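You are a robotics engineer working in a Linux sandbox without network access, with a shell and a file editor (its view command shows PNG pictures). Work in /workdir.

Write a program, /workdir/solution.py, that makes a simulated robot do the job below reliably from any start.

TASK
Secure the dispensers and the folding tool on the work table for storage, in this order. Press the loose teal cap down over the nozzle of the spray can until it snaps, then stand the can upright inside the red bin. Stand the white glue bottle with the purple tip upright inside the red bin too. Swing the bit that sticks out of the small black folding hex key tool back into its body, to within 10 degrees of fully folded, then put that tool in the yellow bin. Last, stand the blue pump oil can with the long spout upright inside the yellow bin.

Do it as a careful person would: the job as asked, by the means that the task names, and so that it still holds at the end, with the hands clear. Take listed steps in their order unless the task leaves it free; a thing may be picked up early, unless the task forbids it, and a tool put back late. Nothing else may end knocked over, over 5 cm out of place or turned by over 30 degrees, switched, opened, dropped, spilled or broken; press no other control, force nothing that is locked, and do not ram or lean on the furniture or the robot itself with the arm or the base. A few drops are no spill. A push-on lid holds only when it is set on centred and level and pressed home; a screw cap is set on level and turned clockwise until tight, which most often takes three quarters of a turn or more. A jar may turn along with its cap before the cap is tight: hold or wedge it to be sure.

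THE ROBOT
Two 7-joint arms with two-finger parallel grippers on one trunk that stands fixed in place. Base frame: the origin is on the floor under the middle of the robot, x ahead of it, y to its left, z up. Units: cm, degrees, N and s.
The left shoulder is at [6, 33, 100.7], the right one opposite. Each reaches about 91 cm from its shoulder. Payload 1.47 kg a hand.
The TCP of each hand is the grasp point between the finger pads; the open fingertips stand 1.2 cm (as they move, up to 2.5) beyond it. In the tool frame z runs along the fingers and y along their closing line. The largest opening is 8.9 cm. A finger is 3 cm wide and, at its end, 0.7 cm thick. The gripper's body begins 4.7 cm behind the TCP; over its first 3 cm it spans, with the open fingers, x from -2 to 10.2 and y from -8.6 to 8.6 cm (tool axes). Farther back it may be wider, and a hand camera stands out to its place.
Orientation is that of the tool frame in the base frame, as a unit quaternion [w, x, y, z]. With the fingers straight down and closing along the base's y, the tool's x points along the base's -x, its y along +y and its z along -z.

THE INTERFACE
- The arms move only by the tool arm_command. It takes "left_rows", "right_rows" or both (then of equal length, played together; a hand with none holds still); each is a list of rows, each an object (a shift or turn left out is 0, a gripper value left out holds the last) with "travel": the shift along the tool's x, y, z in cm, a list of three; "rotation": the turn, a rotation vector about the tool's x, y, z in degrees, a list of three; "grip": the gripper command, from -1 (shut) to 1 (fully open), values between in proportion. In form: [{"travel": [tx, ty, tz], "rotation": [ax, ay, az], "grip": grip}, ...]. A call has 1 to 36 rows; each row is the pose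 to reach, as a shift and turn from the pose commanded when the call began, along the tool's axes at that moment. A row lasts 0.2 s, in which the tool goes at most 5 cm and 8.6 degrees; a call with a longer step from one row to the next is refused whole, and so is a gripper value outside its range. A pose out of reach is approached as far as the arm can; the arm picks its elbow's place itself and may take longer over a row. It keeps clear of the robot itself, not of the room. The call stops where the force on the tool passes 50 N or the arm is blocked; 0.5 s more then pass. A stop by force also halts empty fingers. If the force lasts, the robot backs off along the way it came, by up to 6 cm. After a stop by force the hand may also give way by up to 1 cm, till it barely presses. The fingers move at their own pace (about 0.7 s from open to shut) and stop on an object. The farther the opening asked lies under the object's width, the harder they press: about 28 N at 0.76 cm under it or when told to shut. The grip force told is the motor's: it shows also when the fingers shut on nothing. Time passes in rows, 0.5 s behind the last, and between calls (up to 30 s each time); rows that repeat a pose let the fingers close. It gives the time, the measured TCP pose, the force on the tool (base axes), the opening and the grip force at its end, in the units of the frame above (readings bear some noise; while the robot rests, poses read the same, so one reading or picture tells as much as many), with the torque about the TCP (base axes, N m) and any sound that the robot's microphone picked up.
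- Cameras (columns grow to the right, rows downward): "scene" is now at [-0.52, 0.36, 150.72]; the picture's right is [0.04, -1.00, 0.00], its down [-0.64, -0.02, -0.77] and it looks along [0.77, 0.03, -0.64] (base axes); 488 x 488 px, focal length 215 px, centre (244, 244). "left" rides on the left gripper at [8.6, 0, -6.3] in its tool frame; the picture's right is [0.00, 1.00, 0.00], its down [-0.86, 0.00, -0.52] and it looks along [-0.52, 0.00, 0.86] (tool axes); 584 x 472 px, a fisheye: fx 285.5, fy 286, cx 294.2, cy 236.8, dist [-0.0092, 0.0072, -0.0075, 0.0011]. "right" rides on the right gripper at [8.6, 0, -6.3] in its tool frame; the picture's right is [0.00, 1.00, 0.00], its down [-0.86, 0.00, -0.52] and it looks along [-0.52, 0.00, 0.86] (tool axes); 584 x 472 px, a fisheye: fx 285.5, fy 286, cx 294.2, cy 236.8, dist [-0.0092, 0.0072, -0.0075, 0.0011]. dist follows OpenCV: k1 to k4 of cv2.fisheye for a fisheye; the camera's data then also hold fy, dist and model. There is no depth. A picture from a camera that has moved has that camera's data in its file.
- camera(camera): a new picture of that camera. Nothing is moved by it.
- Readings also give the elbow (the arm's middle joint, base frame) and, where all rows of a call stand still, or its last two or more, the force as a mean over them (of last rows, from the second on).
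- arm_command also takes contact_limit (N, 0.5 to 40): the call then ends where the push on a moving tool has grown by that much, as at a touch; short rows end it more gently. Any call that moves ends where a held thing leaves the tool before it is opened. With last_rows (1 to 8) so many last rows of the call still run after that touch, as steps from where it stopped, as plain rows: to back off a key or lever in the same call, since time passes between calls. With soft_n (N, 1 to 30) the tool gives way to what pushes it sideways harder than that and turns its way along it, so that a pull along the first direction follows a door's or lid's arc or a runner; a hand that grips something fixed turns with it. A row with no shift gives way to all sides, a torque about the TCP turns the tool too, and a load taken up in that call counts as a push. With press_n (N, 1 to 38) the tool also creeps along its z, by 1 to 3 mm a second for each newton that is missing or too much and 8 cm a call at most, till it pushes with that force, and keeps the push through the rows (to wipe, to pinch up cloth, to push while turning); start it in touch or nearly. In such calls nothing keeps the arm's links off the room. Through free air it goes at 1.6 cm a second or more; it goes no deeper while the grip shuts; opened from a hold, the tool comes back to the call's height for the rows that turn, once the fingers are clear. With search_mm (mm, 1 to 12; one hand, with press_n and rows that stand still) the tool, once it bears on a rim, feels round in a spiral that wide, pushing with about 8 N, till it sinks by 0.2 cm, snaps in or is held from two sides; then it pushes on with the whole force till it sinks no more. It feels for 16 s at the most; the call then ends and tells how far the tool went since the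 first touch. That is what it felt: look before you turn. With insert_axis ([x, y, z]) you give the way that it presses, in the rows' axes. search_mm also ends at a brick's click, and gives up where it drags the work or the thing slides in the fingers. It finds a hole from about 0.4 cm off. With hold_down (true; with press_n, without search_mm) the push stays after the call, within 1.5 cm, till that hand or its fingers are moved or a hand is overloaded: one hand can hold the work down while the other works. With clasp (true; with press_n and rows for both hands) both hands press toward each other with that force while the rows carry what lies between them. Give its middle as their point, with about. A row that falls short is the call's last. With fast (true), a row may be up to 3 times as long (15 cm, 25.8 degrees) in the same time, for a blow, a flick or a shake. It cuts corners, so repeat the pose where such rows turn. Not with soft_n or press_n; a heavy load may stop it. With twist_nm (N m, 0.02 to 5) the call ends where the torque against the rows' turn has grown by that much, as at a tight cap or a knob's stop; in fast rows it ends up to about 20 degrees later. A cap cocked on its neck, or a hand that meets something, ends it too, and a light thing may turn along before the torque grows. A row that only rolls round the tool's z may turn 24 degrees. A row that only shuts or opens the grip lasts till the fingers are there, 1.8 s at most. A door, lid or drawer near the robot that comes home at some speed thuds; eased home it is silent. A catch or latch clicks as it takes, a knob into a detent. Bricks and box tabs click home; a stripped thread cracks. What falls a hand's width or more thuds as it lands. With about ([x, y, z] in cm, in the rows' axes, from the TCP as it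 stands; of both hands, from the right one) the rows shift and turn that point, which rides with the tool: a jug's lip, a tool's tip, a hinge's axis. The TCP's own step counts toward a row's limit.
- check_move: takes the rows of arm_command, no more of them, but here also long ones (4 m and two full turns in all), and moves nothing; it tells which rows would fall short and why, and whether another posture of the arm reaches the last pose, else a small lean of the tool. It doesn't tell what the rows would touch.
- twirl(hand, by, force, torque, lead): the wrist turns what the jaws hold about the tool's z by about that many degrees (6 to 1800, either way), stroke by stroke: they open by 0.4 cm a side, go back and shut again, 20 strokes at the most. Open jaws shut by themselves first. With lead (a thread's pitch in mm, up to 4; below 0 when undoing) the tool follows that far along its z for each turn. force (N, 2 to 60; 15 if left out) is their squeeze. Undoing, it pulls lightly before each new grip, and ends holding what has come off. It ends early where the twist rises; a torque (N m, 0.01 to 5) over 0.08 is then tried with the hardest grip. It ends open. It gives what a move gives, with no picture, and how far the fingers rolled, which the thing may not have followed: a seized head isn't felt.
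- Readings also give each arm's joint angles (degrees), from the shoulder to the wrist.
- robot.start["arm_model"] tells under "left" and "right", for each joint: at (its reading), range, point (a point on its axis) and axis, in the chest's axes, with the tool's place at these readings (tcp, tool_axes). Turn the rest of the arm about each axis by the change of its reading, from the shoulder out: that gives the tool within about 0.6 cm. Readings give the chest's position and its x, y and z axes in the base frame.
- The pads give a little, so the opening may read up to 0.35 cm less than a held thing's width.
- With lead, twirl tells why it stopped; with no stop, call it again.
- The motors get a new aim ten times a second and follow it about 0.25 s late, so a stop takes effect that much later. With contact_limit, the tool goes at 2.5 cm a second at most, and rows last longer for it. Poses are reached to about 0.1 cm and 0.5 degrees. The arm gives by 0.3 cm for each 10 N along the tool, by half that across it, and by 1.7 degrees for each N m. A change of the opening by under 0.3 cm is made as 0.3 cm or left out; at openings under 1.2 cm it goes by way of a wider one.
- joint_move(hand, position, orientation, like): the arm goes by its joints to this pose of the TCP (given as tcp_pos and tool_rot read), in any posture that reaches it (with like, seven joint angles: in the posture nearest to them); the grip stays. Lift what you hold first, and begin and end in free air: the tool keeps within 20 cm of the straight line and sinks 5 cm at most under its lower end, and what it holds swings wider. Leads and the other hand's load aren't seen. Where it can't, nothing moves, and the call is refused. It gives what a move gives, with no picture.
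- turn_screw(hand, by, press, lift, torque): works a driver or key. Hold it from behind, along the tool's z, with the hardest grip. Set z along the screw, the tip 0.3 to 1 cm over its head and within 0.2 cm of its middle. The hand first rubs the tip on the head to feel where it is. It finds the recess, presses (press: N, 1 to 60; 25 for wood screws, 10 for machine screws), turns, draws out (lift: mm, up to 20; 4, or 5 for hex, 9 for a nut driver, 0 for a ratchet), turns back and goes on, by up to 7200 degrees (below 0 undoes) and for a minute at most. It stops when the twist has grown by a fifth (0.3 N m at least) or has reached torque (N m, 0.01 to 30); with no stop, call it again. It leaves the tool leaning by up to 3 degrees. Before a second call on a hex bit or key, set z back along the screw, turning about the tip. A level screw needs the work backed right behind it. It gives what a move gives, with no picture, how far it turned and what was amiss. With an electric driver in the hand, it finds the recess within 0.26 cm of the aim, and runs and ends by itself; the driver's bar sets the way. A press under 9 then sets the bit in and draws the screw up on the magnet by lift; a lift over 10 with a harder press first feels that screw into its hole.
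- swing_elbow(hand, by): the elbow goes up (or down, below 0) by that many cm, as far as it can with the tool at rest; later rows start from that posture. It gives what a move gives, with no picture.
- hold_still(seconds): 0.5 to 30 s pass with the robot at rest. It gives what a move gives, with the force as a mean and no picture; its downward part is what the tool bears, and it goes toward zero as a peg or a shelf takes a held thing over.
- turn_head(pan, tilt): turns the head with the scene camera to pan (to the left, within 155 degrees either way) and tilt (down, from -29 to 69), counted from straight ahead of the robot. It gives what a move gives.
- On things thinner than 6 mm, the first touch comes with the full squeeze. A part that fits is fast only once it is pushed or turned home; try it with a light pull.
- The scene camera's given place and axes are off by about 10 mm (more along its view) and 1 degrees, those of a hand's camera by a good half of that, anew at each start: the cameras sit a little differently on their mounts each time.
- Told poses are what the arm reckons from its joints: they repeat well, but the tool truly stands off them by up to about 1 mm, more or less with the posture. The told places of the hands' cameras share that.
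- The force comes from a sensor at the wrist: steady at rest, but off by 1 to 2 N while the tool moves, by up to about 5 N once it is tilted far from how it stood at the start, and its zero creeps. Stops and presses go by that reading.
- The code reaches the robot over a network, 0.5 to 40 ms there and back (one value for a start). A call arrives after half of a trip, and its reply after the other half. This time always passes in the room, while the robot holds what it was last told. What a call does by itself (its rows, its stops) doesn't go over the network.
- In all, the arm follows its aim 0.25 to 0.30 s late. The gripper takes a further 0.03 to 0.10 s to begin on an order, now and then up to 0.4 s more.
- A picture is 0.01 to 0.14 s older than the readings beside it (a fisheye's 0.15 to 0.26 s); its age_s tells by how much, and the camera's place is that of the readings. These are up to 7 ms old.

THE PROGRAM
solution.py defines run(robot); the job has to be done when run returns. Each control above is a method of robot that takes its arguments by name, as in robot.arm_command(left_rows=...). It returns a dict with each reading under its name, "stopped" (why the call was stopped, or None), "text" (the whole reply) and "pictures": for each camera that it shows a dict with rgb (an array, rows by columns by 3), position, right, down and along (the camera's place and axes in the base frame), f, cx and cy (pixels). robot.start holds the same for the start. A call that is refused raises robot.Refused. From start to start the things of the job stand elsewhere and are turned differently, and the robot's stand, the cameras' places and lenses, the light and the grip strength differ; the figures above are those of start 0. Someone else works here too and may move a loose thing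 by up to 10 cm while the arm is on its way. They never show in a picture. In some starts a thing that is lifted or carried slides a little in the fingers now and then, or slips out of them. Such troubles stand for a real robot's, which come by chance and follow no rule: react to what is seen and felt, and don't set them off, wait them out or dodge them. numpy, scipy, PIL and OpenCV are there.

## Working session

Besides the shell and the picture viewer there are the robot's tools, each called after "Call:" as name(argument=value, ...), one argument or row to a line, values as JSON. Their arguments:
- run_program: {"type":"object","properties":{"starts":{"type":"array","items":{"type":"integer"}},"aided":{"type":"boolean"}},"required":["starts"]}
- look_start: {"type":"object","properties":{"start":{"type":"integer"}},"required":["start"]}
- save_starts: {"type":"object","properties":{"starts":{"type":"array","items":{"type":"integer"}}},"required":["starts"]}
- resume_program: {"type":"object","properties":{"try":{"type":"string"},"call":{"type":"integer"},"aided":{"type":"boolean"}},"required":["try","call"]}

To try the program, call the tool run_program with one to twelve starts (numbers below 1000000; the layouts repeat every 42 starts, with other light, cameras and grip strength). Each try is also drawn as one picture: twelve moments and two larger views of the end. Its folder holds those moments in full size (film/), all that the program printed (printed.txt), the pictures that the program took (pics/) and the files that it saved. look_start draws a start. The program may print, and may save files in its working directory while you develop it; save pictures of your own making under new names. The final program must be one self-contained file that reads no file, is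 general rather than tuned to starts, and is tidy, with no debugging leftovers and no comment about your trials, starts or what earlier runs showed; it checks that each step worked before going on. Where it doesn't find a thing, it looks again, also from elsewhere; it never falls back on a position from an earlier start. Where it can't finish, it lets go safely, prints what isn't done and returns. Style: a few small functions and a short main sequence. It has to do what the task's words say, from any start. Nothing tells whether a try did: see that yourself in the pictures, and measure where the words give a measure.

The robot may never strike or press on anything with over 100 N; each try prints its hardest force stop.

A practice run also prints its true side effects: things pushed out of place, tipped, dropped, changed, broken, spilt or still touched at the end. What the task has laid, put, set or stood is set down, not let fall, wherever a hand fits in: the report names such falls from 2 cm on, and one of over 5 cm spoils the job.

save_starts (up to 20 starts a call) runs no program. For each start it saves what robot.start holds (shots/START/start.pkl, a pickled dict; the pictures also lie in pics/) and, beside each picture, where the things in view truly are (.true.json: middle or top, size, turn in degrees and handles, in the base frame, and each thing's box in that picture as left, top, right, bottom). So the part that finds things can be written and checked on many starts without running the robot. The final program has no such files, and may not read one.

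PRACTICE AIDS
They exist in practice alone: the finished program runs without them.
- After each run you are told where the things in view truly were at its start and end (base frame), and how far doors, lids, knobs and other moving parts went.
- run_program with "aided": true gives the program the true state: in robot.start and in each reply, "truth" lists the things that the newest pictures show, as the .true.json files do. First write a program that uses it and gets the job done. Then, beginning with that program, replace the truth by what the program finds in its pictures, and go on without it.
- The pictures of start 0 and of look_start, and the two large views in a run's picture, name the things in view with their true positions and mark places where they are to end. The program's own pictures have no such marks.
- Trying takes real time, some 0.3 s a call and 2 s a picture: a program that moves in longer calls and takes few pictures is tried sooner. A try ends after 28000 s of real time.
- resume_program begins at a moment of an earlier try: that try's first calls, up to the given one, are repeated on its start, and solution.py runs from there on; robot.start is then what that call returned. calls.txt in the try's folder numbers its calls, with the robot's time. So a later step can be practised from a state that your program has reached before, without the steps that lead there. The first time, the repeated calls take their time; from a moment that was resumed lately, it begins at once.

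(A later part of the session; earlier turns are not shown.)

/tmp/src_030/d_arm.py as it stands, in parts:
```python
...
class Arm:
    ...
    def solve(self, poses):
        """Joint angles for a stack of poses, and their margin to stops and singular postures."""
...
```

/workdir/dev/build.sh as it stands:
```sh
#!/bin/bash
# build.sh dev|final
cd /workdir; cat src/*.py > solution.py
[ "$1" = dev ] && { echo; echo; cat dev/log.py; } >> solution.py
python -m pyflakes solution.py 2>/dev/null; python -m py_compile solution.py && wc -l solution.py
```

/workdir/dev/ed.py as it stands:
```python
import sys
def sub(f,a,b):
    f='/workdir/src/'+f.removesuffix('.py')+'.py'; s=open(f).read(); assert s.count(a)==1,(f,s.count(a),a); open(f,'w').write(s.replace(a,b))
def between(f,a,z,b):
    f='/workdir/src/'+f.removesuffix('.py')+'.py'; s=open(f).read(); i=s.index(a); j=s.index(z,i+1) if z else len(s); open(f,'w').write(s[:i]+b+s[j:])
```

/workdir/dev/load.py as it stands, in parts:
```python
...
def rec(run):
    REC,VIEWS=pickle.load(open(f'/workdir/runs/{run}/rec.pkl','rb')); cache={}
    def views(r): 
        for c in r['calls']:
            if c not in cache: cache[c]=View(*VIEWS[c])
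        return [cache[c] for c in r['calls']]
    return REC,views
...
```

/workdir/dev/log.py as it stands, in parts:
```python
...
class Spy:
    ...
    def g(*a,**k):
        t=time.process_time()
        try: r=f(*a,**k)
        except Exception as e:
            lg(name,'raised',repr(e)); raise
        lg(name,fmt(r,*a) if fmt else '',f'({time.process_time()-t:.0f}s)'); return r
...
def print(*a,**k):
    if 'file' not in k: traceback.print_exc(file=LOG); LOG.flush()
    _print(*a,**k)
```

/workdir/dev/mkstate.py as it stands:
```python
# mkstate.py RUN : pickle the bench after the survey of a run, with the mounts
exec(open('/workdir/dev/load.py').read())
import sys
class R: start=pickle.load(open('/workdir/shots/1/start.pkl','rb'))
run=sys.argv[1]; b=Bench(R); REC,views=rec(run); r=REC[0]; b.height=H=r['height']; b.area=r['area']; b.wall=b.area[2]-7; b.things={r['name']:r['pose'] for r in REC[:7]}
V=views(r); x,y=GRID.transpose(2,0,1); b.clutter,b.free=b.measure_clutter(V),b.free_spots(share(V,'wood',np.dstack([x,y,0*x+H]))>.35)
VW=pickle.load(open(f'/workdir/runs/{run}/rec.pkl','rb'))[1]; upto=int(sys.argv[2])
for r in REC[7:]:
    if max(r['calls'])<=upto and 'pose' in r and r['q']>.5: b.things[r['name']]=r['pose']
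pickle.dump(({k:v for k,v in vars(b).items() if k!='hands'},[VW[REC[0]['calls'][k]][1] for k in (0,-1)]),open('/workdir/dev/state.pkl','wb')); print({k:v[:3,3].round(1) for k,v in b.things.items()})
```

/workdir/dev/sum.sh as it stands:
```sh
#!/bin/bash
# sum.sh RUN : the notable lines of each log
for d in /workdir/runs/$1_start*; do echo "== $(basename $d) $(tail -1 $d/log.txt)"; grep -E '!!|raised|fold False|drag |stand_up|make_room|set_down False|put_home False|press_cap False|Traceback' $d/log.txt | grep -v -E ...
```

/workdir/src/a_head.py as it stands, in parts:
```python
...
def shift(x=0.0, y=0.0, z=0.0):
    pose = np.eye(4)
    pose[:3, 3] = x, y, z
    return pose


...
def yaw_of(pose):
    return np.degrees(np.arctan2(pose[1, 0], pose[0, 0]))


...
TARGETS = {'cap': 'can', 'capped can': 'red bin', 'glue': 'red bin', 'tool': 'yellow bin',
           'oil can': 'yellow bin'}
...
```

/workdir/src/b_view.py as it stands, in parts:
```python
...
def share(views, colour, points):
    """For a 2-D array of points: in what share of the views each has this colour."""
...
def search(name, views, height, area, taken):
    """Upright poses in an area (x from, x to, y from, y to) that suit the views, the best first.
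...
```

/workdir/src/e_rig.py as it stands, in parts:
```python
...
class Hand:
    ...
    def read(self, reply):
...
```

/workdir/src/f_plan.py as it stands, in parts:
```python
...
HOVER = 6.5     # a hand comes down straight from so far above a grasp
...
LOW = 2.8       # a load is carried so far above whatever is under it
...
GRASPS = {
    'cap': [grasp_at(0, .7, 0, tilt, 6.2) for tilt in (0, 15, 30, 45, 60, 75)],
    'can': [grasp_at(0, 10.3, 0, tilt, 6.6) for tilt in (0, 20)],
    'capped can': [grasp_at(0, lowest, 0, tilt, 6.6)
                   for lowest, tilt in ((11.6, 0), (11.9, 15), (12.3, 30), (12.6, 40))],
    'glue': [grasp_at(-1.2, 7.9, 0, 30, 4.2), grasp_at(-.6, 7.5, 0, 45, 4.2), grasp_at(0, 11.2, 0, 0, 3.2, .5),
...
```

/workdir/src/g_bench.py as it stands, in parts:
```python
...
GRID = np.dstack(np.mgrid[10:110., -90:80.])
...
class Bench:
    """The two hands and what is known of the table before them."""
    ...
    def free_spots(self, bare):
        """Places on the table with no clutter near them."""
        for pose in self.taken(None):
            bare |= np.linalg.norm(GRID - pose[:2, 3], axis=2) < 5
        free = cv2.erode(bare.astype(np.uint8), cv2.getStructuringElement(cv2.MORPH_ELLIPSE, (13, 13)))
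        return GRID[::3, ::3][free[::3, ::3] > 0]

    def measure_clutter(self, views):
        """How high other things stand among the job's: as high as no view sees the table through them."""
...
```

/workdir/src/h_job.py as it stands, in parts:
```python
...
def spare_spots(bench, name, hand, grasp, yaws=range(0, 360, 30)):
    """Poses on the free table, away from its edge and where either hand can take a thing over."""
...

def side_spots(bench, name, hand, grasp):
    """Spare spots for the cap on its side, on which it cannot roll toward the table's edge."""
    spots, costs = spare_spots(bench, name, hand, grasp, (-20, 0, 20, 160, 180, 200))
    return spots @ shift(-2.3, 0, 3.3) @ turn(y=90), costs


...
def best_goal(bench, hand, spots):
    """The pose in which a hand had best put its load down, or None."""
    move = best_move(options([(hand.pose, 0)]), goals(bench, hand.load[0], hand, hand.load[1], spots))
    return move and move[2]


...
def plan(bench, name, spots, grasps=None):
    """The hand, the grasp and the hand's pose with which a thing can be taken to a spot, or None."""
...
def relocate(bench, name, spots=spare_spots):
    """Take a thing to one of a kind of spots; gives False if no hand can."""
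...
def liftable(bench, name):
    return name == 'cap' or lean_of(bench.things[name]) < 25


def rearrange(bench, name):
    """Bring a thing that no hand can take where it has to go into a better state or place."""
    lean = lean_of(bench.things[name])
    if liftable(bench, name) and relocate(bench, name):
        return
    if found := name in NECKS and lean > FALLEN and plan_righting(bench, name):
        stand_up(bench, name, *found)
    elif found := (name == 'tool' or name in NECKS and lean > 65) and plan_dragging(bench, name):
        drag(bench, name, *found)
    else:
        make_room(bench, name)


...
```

```bash
cd /workdir; dev/sum.sh 047 | cut -c1-150 | head -50; sed -n '/oil can homes/,$p' runs/047_start110/log.txt | grep -v -E 'hold|  way|yellow bin n|fallen|carry|put_aside' | cut -c1-150 | head -64
```

```text
== 047_start103 [304 457s] real 1327
== 047_start104 [303 467s] real 1333
== 047_start105 [314 479s] real 1484
== 047_start106 [298 462s] real 1406
== 047_start107 [339 508s] real 1480
[200 283s]   !! arm_command stopped in row 6 (left hand): the held thing left the tool;  
[203 287s] fold raised Lost('the tool is not in the fingers')
== 047_start108 [304 468s] real 1465
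== 047_start109 [297 456s] real 1315
== 047_start110 [739 1172s] real 2942
[67 87s]   !! arm_command stopped in row 6 (left hand): the held thing left the tool;  
[168 235s]   !! arm_command stopped in row 3 (right hand): the held thing left the tool; 
[272 414s]   !! arm_command stopped in row 3 (left hand): the held thing left the tool;  
Traceback (most recent call last):
== 047_start111 [361 551s] real 1668
[120 160s] set_down False l [ 29.4   -8.12 102.45] w 6.55 F [ 0.2 -0.5 -2.9] q [ 70  24   4  80 -26 108 141] (0s)
[120 160s] put_home False (1s)
[219 304s]   !! arm_command stopped in row 1 (left hand): the held thing left the tool;  
[222 310s] fold raised Lost('the tool is not in the fingers')
== 047_start112 [328 492s] real 1424
[137 186s]   !! arm_command stopped in row 3 (right hand): the held thing left the tool; 
[210 295s]   !! refused joint_move it found no way there; nothing moved
== 047_start113 [303 455s] real 1290
[362 559s] plan oil can homes NONE (0s)
[362 559s] plan oil can spare_spots right grasp [5] gap 3.0 (0s)
[367 569s]   see oil can n1 q 0.66 [ 83.09 -42.04  71.44] face 0.83/0.00 yaw 142 tilt 4 moved 0.7 err [-0.32  0.47] 0.5 ttilt 0
[369 574s] grab r [ 84.79 -43.5   86.74] w 0.83 F [-0.8  0.2 -0.4] q [ -2  58  -4  54 -20  44  47] (0s)
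[370 576s] pick r [ 84.71 -43.51  89.61] w 0.83 F [ 0.   0.4 -3.8] q [ -3  56  -3  54 -19  46  45] (0s)
[372 581s]   let_go oil can w 0.83 z 0.02 at [ 73.8  -25.35]
[374 584s] set_down True r [ 73.79 -25.36  98.33] w 1.92 F [-0.1  0.6 -0.4] q [ 22  37 -10  69 -24  68  82] (0s)
[388 603s]   see oil can n2 q 0.78 [ 73.19 -23.86  71.43] face 0.86/0.06 yaw 120 tilt 1 moved 0.2 err [ 0.24 -0.07] 0.3 ttilt 0
[388 603s] plan oil can homes NONE (1s)
[388 603s] plan oil can spare_spots right grasp [4] gap 3.0 (1s)
[393 616s]   see oil can n1 q 0.70 [ 72.94 -23.1   71.42] face 0.80/0.00 yaw 122 tilt 4 moved 0.8 err [-0.01  0.69] 1.7 ttilt 0
[395 620s] grab r [ 73.85 -25.18  86.89] w 0.88 F [ 0.2 -0.5 -0.5] q [ 12  44  -2  72 -16  60  78] (0s)
[396 621s] pick r [ 73.91 -25.23  89.69] w 0.88 F [ 0.   0.3 -4.7] q [ 12  42  -2  70 -15  62  77] (0s)
[398 626s]   let_go oil can w 0.88 z -0.04 at [ 73.83 -28.35]
[400 630s] set_down True r [ 73.72 -28.32  98.45] w 1.92 F [-0.1  0.6 -0.6] q [ 10  40  -2  61 -13  75  71] (0s)
[414 647s]   see oil can n2 q 0.81 [ 73.02 -26.77  71.43] face 0.89/0.07 yaw 120 tilt 0 moved 0.2 err [ 0.13 -0.01] 0.6 ttilt 0
[414 647s] plan oil can homes NONE (1s)
[414 647s] plan oil can spare_spots right grasp [5] gap 3.0 (1s)
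[419 656s]   see oil can n1 q 0.65 [ 72.65 -26.29  71.44] face 0.83/0.00 yaw 120 tilt 3 moved 0.6 err [-0.25  0.47] 0.7 ttilt 0
[421 660s] grab r [ 73.72 -28.26  86.76] w 0.83 F [ 0.2 -0.8 -0.4] q [ 14  41  -3  81 -34  54  92] (0s)
[422 661s] pick r [ 73.71 -28.1   89.47] w 0.83 F [ 0.2  0.5 -4.1] q [ 14  39  -2  80 -33  56  90] (0s)
[424 666s]   let_go oil can w 0.83 z 0.03 at [ 73.77 -25.39]
[426 668s] set_down True r [ 73.78 -25.32  98.38] w 1.92 F [ 0.   0.5 -1.2] q [ 17  37  -2  69 -30  69  85] (0s)
[440 685s]   see oil can n2 q 0.76 [ 73.16 -23.94  71.43] face 0.85/0.06 yaw 120 tilt 1 moved 0.1 err [ 0.21 -0.05] 0.0 ttilt 0
[440 685s] plan oil can homes NONE (1s)
[440 685s] plan oil can spare_spots right grasp [5] gap 2.8 (1s)
[445 696s]   see oil can n1 q 0.65 [ 72.78 -23.38  71.44] face 0.83/0.00 yaw 120 tilt 4 moved 0.7 err [-0.17  0.51] 0.5 ttilt 0
[447 701s] grab r [ 73.82 -25.28  86.71] w 0.83 F [-0.5  0.1 -0.8] q [ 17  42  -3  79 -34  55  93] (0s)
[448 702s] pick r [ 73.74 -25.19  89.53] w 0.83 F [ 0.   0.4 -4.5] q [ 17  40  -3  78 -33  58  92] (0s)
[450 706s]   let_go oil can w 0.83 z 0.39 at [ 76.88 -25.4 ]
[452 708s] set_down True r [ 76.8  -25.38  98.47] w 1.92 F [ 0.   0.4 -0.4] q [ 16  46  -3  54 -28  74  81] (0s)
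[466 725s]   see oil can n2 q 0.77 [ 76.26 -24.21  71.43] face 0.85/0.06 yaw 120 tilt 0 moved 0.3 err [ 0.11 -0.02] 0.1 ttilt 0
[466 725s] plan oil can homes NONE (1s)
[466 725s] plan oil can spare_spots right grasp [4] gap 3.0 (1s)
[471 737s]   see oil can n1 q 0.64 [ 76.13 -23.66  71.41] face 0.83/0.00 yaw 121 tilt 3 moved 0.6 err [-0.02  0.53] 1.4 ttilt 0
[473 741s] grab r [ 76.94 -25.5   86.97] w 0.88 F [-0.1 -1.1 -0.3] q [ 11  53  -1  56 -15  66  75] (0s)
[474 742s] pick r [ 77.01 -25.45  89.6 ] w 0.88 F [ 0.2  0.  -4.9] q [ 11  52  -1  54 -14  69  75] (0s)
[476 747s]   let_go oil can w 0.88 z 0.02 at [ 73.77 -28.41]
[478 750s] set_down True r [ 73.74 -28.44  98.45] w 1.92 F [ 0.1  0.4 -0.6] q [ 10  40  -2  60 -13  75  71] (0s)
[492 767s]   see oil can n2 q 0.78 [ 73.22 -27.16  71.43] face 0.87/0.04 yaw 120 tilt 1 moved 0.3 err [ 0.27 -0.08] -0.1 ttilt 0
[492 767s] plan oil can homes NONE (1s)
[492 767s] plan oil can spare_spots right grasp [0] gap 3.0 (1s)
[497 780s]   see oil can n1 q 0.67 [ 73.18 -27.04  71.43] face 0.83/0.17 yaw 121 tilt 1 moved 0.1 err [0.23 0.05] 0.8 ttilt 0
[499 785s] grab r [ 73.74 -28.34  87.07] w 0.88 F [ 0.7 -0.1  1.2] q [   4   47    1   64   -2   68 -115] (0s)
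[500 786s] pick r [ 73.79 -28.29  89.61] w 0.88 F [ 0.3  0.1 -5.2] q [   4   47    1   60   -2   72 -115] (0s)
[502 790s]   let_go oil can w 0.88 z 0.2 at [ 70.83 -25.36]
[504 793s] set_down True r [ 70.83 -25.4   98.36] w 1.89 F [ 0.6  0.3 -1.5] q [   5   40    3   58   -2   82 -113] (0s)
[518 812s]   see oil can n2 q 0.79 [ 69.99 -23.8   71.43] face 0.87/0.06 yaw 120 tilt 0 moved 0.2 err [ 0.14 -0.01] 0.4 ttilt 0
[518 812s] plan oil can homes NONE (1s)
[518 812s] plan oil can spare_spots right grasp [4] gap 3.0 (1s)
[523 824s]   see oil can n1 q 0.72 [ 69.85 -23.22  71.41] face 0.83/0.00 yaw 122 tilt 3 moved 0.6 err [0.   0.57] 2.0 ttilt 0
[525 828s] grab r [ 70.7  -25.14  86.85] w 0.88 F [-0.1 -0.9 -0.4] q [ 11  37   0  83 -17  56  80] (0s)
[526 830s] pick r [ 70.68 -25.1   89.91] w 0.88 F [-0.9 -0.4  0.2] q [ 12  35   0  82 -17  59  79] (0s)
[528 832s]   let_go oil can w 0.88 z 2.6 at [ 73.77 -28.43]
[530 835s] set_down True r [ 73.77 -28.4   98.52] w 1.92 F [ 0.4  0.3 -0.9] q [  9  40  -1  60 -14  75  71] (0s)
[544 852s]   see oil can n2 q 0.78 [ 70.41 -24.01  71.43] face 0.84/0.00 yaw 124 tilt 0 moved 4.1 err [0.13 0.08] -0.0 ttilt 0
[544 852s] plan oil can homes NONE (1s)
[544 852s] plan oil can spare_spots right grasp [0] gap 3.0 (1s)
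[549 865s]   see oil can n1 q 0.68 [ 70.66 -24.28  71.43] face 0.81/0.07 yaw 125 tilt 3 moved 0.4 err [ 0.39 -0.19] 1.0 ttilt 0
[551 869s] grab r [ 71.34 -25.46  87.02] w 0.88 F [ 0.8 -0.5  1.5] q [   4   43    3   72   -2   66 -116] (0s)
[552 870s] pick r [ 71.25 -25.48  89.51] w 0.88 F [ 0.2  0.5 -4.7] q [   4   42    4   70   -2   69 -117] (0s)
[554 875s]   let_go oil can w 0.88 z 0.13 at [ 70.88 -28.44]
[556 877s] set_down True r [ 70.77 -28.36  98.45] w 1.89 F [ 0.4  0.1 -0.7] q [   4   38    1   60    0   82 -116] (0s)
[570 894s]   see oil can n2 q 0.77 [ 70.22 -27.07  71.43] face 0.90/0.07 yaw 120 tilt 0 moved 0.2 err [0.17 0.02] 0.2 ttilt 0
```

```bash
cd /workdir; sed -n '/^\[57[0-9]/,$p' runs/047_start110/log.txt | grep -E 'plan|let_go|n2' | grep -v -E 'yellow bin n|fallen' | cut -c1-110 | tail -22; grep height runs/047_start110/log.txt; for r in runs/0*_start{26,68}; do echo $r; grep -E 'plan oil|let_go oil|^.*height' $r/log.txt | cut -c1-120; done
```

```text
[596 936s] plan oil can spare_spots right grasp [4] gap 3.0 (1s)
[606 959s]   let_go oil can w 0.88 z -0.07 at [ 74.37 -24.78]
[622 978s]   see oil can n2 q 0.74 [ 73.07 -23.92  71.43] face 0.86/0.01 yaw 150 tilt 0 moved 0.1 err [0.18 0.
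[622 978s] plan oil can homes NONE (1s)
[622 978s] plan oil can spare_spots right grasp [4] gap 3.0 (1s)
[632 1001s]   let_go oil can w 0.88 z -0.04 at [ 74.38 -27.83]
[648 1022s]   see oil can n2 q 0.75 [ 73.03 -26.93  71.43] face 0.86/0.01 yaw 150 tilt 1 moved 0.1 err [0.15 0
[648 1022s] plan oil can homes NONE (1s)
[648 1022s] plan oil can spare_spots right grasp [5] gap 3.0 (1s)
[658 1044s]   let_go oil can w 0.83 z 0.15 at [ 74.43 -24.77]
[674 1062s]   see oil can n2 q 0.75 [ 73.05 -23.78  71.43] face 0.86/0.02 yaw 150 tilt 0 moved 0.2 err [ 0.16 
[674 1062s] plan oil can homes NONE (1s)
[674 1062s] plan oil can spare_spots right grasp [5] gap 3.0 (1s)
[684 1084s]   let_go oil can w 0.83 z -0.02 at [ 77.37 -24.76]
[700 1102s]   see oil can n2 q 0.73 [ 76.07 -23.81  71.43] face 0.87/0.02 yaw 150 tilt 0 moved 0.1 err [0.18 0
[700 1102s] plan oil can homes NONE (1s)
[700 1102s] plan oil can spare_spots right grasp [5] gap 3.0 (1s)
[710 1124s]   let_go oil can w 0.83 z 0.01 at [ 80.41 -24.76]
[726 1143s]   see oil can n2 q 0.75 [ 79.12 -23.89  71.43] face 0.85/0.02 yaw 150 tilt 0 moved 0.1 err [0.13 0
[726 1143s] plan oil can homes NONE (1s)
[726 1143s] plan oil can spare_spots right grasp [6] gap 2.9 (0s)
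[736 1168s]   let_go oil can w 0.83 z 0.69 at [74.49 15.82]
[43 51s] height 71.43 area [ 56. 111. -63.  70.] free 204 [array([ 0.27, -0.37, -0.33, -0.42, -0.17, -0.5 ]), array([ 0.01, -0.5 ,  0.09,  0.34,  0.46, -0.11])]
runs/009_start26
runs/030_start26
[43 51s] height 71.45 area [ 55. 110. -65.  70.] free 211 [array([ 0.19,  0.26,  0.11, -0.13,  0.01, -0.13]), array([-0.
runs/032_start26
[43 51s] height 71.43 area [ 55. 110. -65.  70.] free 216 [array([ 0.19,  0.28,  0.08, -0.11,  0.  , -0.14]), array([-0.
[279 422s] plan oil can homes NONE (0s)
[279 422s] plan oil can spare_spots right grasp [6] gap 3.0 (0s)
[289 448s]   let_go oil can w 0.84 z 0.09 at [71.55 14.95]
[304 466s] plan oil can homes left grasp [4] gap 3.0 (2s)
[316 493s]   let_go oil can w 0.89 z 0.39 at [65.29 43.43]
runs/035_start26
[43 47s] height 71.49 area [ 55. 110. -62.  70.] free 223 [array([ 0.16,  0.34,  0.15, -0.1 ,  0.03, -0.13]), array([-0.
runs/041_start68
[43 50s] height 71.52 area [ 55. 110. -60.  70.] free 197 [array([-0.4 , -0.74, -0.67, -0.11, -0.65,  0.  ]), array([ 0.
[252 386s] plan oil can homes NONE (0s)
[252 386s] plan oil can spare_spots right grasp [6] gap 3.0 (1s)
[262 413s]   let_go oil can w 0.84 z -0.05 at [71.61 15.04]
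[277 428s] plan oil can homes left grasp [4] gap 3.0 (2s)
[289 454s]   let_go oil can w 0.89 z 0.37 at [65.29 45.41]grep: runs/009_start26/log.txt: No such file or directory
```

View /workdir/runs/047_start110/film.png

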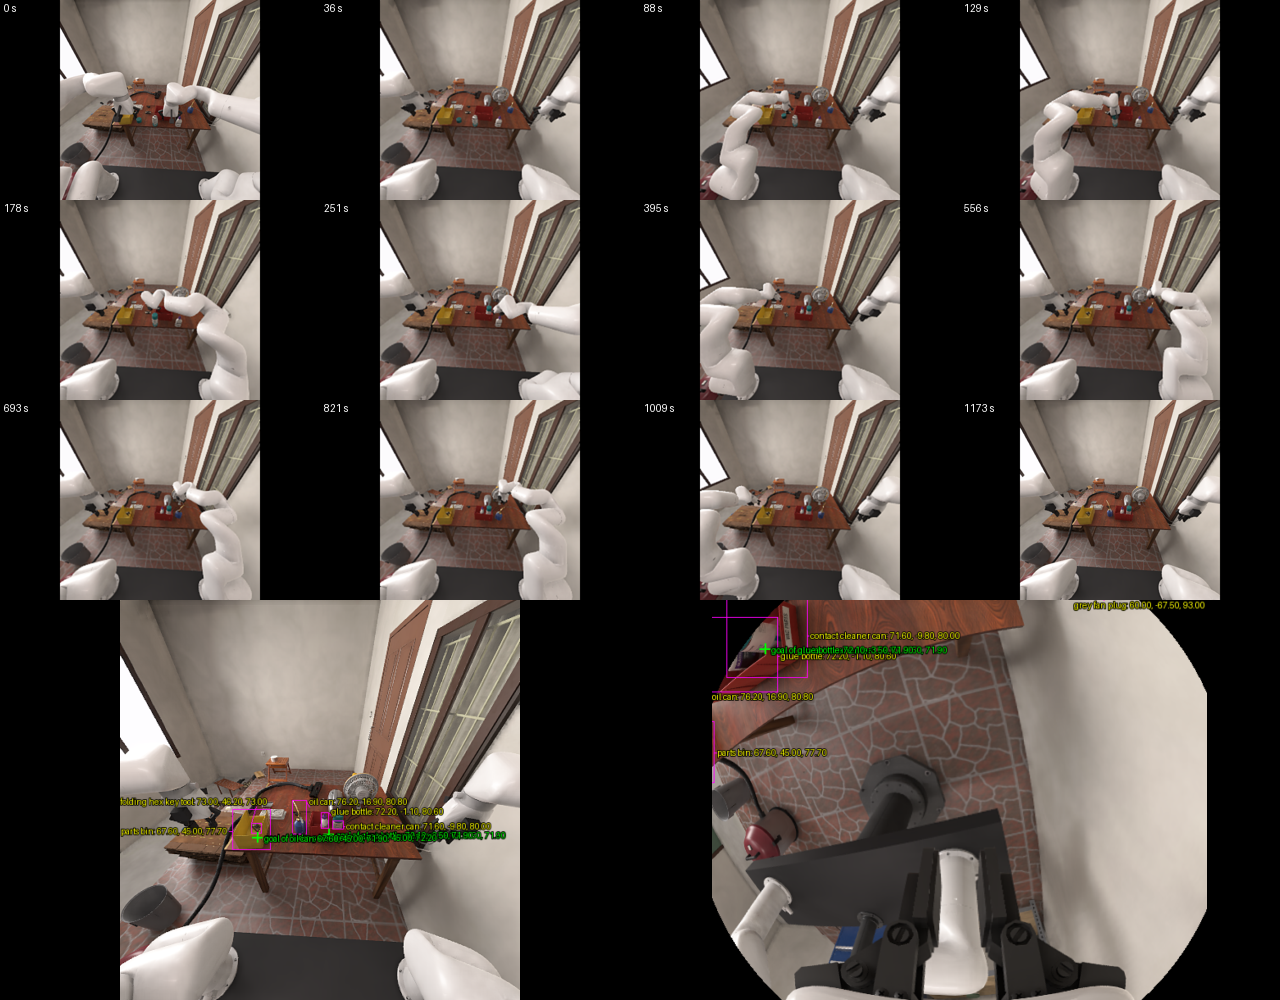

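```bash
cd /workdir; cat > /tmp/e1.py <<'EOF'
exec(open('/workdir/dev/ed.py').read())
sub('h_job.py',"""def side_spots(bench, name, hand, grasp):""","""def onward_spots(bench, name, hand, grasp):
    \"\"\"Spare spots, best those at which the hand on the side of the thing's target can grip it.\"\"\"
    spots, costs = spare_spots(bench, name, hand, grasp)
    arm = bench.hands[int(bench.things[TARGETS[name]][1, 3] < 0)].arm
    margins = np.max([arm.solve(shift(z=HOVER) @ spots @ onward.pose)[1] for onward in GRASPS[name]], 0)
    return spots, costs + np.clip(6 - margins, 0, 6)


def side_spots(bench, name, hand, grasp):""")
sub('h_job.py',"""    if liftable(bench, name) and relocate(bench, name):""","""    if liftable(bench, name) and relocate(bench, name, onward_spots):""")
EOF
python /tmp/e1.py; cat dev/benches.py; cat > /tmp/c.py <<'EOF'
exec(open('/workdir/dev/load.py').read())
import os,subprocess
class R: start=pickle.load(open('/workdir/shots/1/start.pkl','rb'))
def bench_at(run,upto):
    b=Bench(R); REC,views=rec(run); r=REC[0]; b.height=H=r['height']; b.area=r['area']; b.wall=b.area[2]-7; b.things={r['name']:r['pose'] for r in REC[:7]}
    V=views(r); x,y=GRID.transpose(2,0,1); b.clutter,b.free=b.measure_clutter(V),b.free_spots(share(V,'wood',np.dstack([x,y,0*x+H]))>.35)
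    for r in REC[7:]:
        if max(r['calls'])<=upto and 'pose' in r and r['q']>.5: b.things[r['name']]=r['pose']
    del b.things['cap'],b.things['can']; return b
import re
for run in sys.argv[1:]:
    run=run.split('/')[-1]
    m=re.search(r'\[(\d+) \d+s\] plan oil can spare',open(f'/workdir/runs/{run}/log.txt').read())
    if not m: continue
    b=bench_at(run,int(m[1])); out=run
    for spots in (spare_spots,onward_spots):
        t=time.process_time(); h,g,p=plan(b,'oil can',spots); t=time.process_time()-t
        h.load=('oil can',g); h.pose=shift(z=LOW)@p; goal=best_goal(b,h,spots); was=b.things['oil can']; b.things['oil can']=now=goal@np.linalg.inv(g.pose)
        nxt=plan(b,'oil can',homes); b.things['oil can']=was; h.load=None
        out+=f" | {h.side[0]} {now[:2,3].round()} yaw {yaw_of(now):.0f} next {nxt and nxt[0].side[0]} {t:.0f}s"
    print(out,flush=True)
EOF
export OMP_NUM_THREADS=1; (python /tmp/c.py runs/047_* > /tmp/o1 & python /tmp/c.py runs/043_* >/tmp/o2; wait); cat /tmp/o1 /tmp/o2
```

```text
exec(open('/workdir/dev/load.py').read())
import os
class R: start=pickle.load(open('/workdir/shots/1/start.pkl','rb'))
def bench_of(s):
    """the bench after the survey of a start"""
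    f=f'/tmp/bench_{s}.pkl'; b=Bench(R)
    if not os.path.exists(f):
        runs=[d for d in sorted(glob.glob(f'/workdir/runs/0[23]*_start{s}')) if os.path.exists(d+'/rec.pkl')]
        if not runs: return None
        REC,views=rec(runs[-1].split('/')[-1]); r=REC[0]; b.height=H=r['height']; b.area=r['area']; b.wall=b.area[2]-7; b.things={r['name']:r['pose'] for r in REC[:7]}
        V=views(r); x,y=GRID.transpose(2,0,1); b.clutter,b.free=b.measure_clutter(V),b.free_spots(share(V,'wood',np.dstack([x,y,0*x+H]))>.35)
        pickle.dump({k:v for k,v in vars(b).items() if k!='hands'},open(f,'wb'))
    vars(b).update(pickle.load(open(f,'rb'))); return b
def before_tool(s):
    b=bench_of(s)
    if b: T=b.things; del T['cap'],T['can']; T['capped can']=T['red bin']@shift(6.5,0,.4); T['glue']=T['red bin']@shift(-2,0,.4)
    return b
047_start103 | r [58. 18.] yaw 30 next l 0s | r [58. 18.] yaw 30 next l 2s
043_start100 | r [61.  9.] yaw -150 next l 1s | r [61.  9.] yaw -150 next l 5s
043_start101 | r [46. 12.] yaw 120 next l 1s | r [46. 12.] yaw 120 next l 3s
043_start102 | r [61.  6.] yaw 180 next l 1s | r [61.  6.] yaw 180 next l 6s
043_start92 | r [73.  6.] yaw 0 next l 1s | r [73.  6.] yaw 0 next l 4s
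043_start93 | r [64.  9.] yaw 90 next l 1s | r [64.  9.] yaw 90 next l 5s
043_start94 | r [73.  9.] yaw 180 next l 1s | r [73.  9.] yaw 180 next l 5s
043_start95 | r [67.  6.] yaw 0 next l 1s | r [67.  6.] yaw 0 next l 3s
043_start96 | r [67.  6.] yaw 0 next l 1s | r [67.  6.] yaw 0 next l 3sTraceback (most recent call last):
  File "/tmp/c.py", line 17, in <module>
    t=time.process_time(); h,g,p=plan(b,'oil can',spots); t=time.process_time()-t
                                 ~~~~^^^^^^^^^^^^^^^^^^^
  File "/workdir/src/h_job.py", line 63, in plan
    poses, merits = rate(bench, hand, stances(name, bench.things[name]), grasp, hand_points(grasp.width + 2),
                    ~~~~^^^^^^^^^^^^^^^^^^^^^^^^^^^^^^^^^^^^^^^^^^^^^^^^^^^^^^^^^^^^^^^^^^^^^^^^^^^^^^^^^^^^^
                         bench.without(name))
                         ^^^^^^^^^^^^^^^^^^^^
  File "/workdir/src/f_plan.py", line 144, in rate
    merits = merits_of(bench, hand, poses, skin, things, (hover, 0)) - choices[1] - grasp.cost
             ~~~~~~~~~^^^^^^^^^^^^^^^^^^^^^^^^^^^^^^^^^^^^^^^^^^^^^^
  File "/workdir/src/f_plan.py", line 134, in merits_of
    gaps = room(points, things, bench.wall)
  File "/workdir/src/f_plan.py", line 117, in room
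    for at_x, at_y, length, width, radius, top in SOLIDS[name]:
                                                  ~~~~~~^^^^^^
KeyError: 'tool on edge'
Traceback (most recent call last):
  File "/tmp/c.py", line 17, in <module>
    t=time.process_time(); h,g,p=plan(b,'oil can',spots); t=time.process_time()-t
                                 ~~~~^^^^^^^^^^^^^^^^^^^
  File "/workdir/src/h_job.py", line 63, in plan
    poses, merits = rate(bench, hand, stances(name, bench.things[name]), grasp, hand_points(grasp.width + 2),
                    ~~~~^^^^^^^^^^^^^^^^^^^^^^^^^^^^^^^^^^^^^^^^^^^^^^^^^^^^^^^^^^^^^^^^^^^^^^^^^^^^^^^^^^^^^
  File "/workdir/src/f_plan.py", line 144, in rate
    merits = merits_of(bench, hand, poses, skin, things, (hover, 0)) - choices[1] - grasp.cost
             ~~~~~~~~~^^^^^^^^^^^^^^^^^^^^^^^^^^^^^^^^^^^^^^^^^^^^^^
  File "/workdir/src/f_plan.py", line 134, in merits_of
    gaps = room(points, things, bench.wall)
  File "/workdir/src/f_plan.py", line 117, in room
    for at_x, at_y, length, width, radius, top in SOLIDS[name]:
                                                  ~~~~~~^^^^^^
KeyError: 'tool on edge'
```

```bash
cd /workdir; sed -i "s/and r\['q'\]>.5: b.things/and r['q']>.5 and r['name']!='tool on edge': b.things/" /tmp/c.py dev/mkstate.py; cp /tmp/c.py dev/t_onward.py
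export OMP_NUM_THREADS=1; (python /tmp/c.py runs/047_* > /tmp/o1 & python /tmp/c.py runs/043_start9[789] runs/042_* >/tmp/o2; wait); cat /tmp/o1 /tmp/o2
```

```text
047_start103 | r [58. 18.] yaw 30 next l 0s | r [58. 18.] yaw 30 next l 2s
047_start104 | r [64.  9.] yaw -90 next l 1s | r [64.  9.] yaw -90 next l 5s
047_start105 | r [73.  6.] yaw 60 next l 1s | r [73.  9.] yaw 60 next l 4s
047_start106 | r [67.  9.] yaw 30 next l 1s | r [67.  9.] yaw 30 next l 4s
047_start107 | r [67.  9.] yaw 0 next l 0s | r [67.  9.] yaw 0 next l 1s
047_start108 | r [67.  6.] yaw 90 next l 1s | r [67.  6.] yaw 90 next l 5s
047_start109 | r [67.  6.] yaw 0 next l 0s | r [67.  6.] yaw 0 next l 1s
047_start110 | r [ 73. -24.] yaw 120 next None 1s | r [73. 15.] yaw -150 next l 2s
047_start111 | r [43. 12.] yaw 0 next l 1s | r [43. 12.] yaw 0 next l 5s
047_start112 | r [67. -9.] yaw 0 next l 1s | r [67. -9.] yaw 0 next l 5s
047_start113 | r [61.  3.] yaw 90 next l 1s | r [61.  3.] yaw 90 next l 5s
043_start97 | r [49.  9.] yaw -30 next l 1s | r [49.  9.] yaw -30 next l 4s
043_start98 | r [67. 12.] yaw 60 next l 0s | r [67. 12.] yaw 60 next l 1s
043_start99 | r [67. 15.] yaw 0 next l 1s | r [67. 15.] yaw 0 next l 3s
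042_start65 | r [67.  9.] yaw 0 next l 0s | r [67.  9.] yaw 0 next l 1s
042_start70 | r [67. -9.] yaw 0 next l 1s | r [67. -9.] yaw 0 next l 5s
042_start84 | r [73.  9.] yaw 30 next l 0s | r [73.  9.] yaw 30 next l 1s
042_start85 | r [67.  6.] yaw 90 next l 1s | r [67.  6.] yaw 90 next l 5s
042_start86 | r [67. 12.] yaw -150 next l 1s | r [67. 12.] yaw -150 next l 5s
042_start87 | r [64. 12.] yaw 30 next l 1s | r [64. 12.] yaw 30 next l 3s
042_start88 | r [ 70. -24.] yaw -120 next None 1s | r [67. 15.] yaw 0 next l 5s
042_start89 | r [67.  9.] yaw 30 next l 0s | r [67.  9.] yaw 30 next l 2s
042_start90 | r [49. 12.] yaw 180 next l 1s | r [49. 12.] yaw 180 next l 5s
042_start91 | r [73.  9.] yaw 180 next l 0s | r [73.  9.] yaw 180 next l 2s
```

```bash
cd /workdir; dev/build.sh dev
```

```text
1804 solution.py
```

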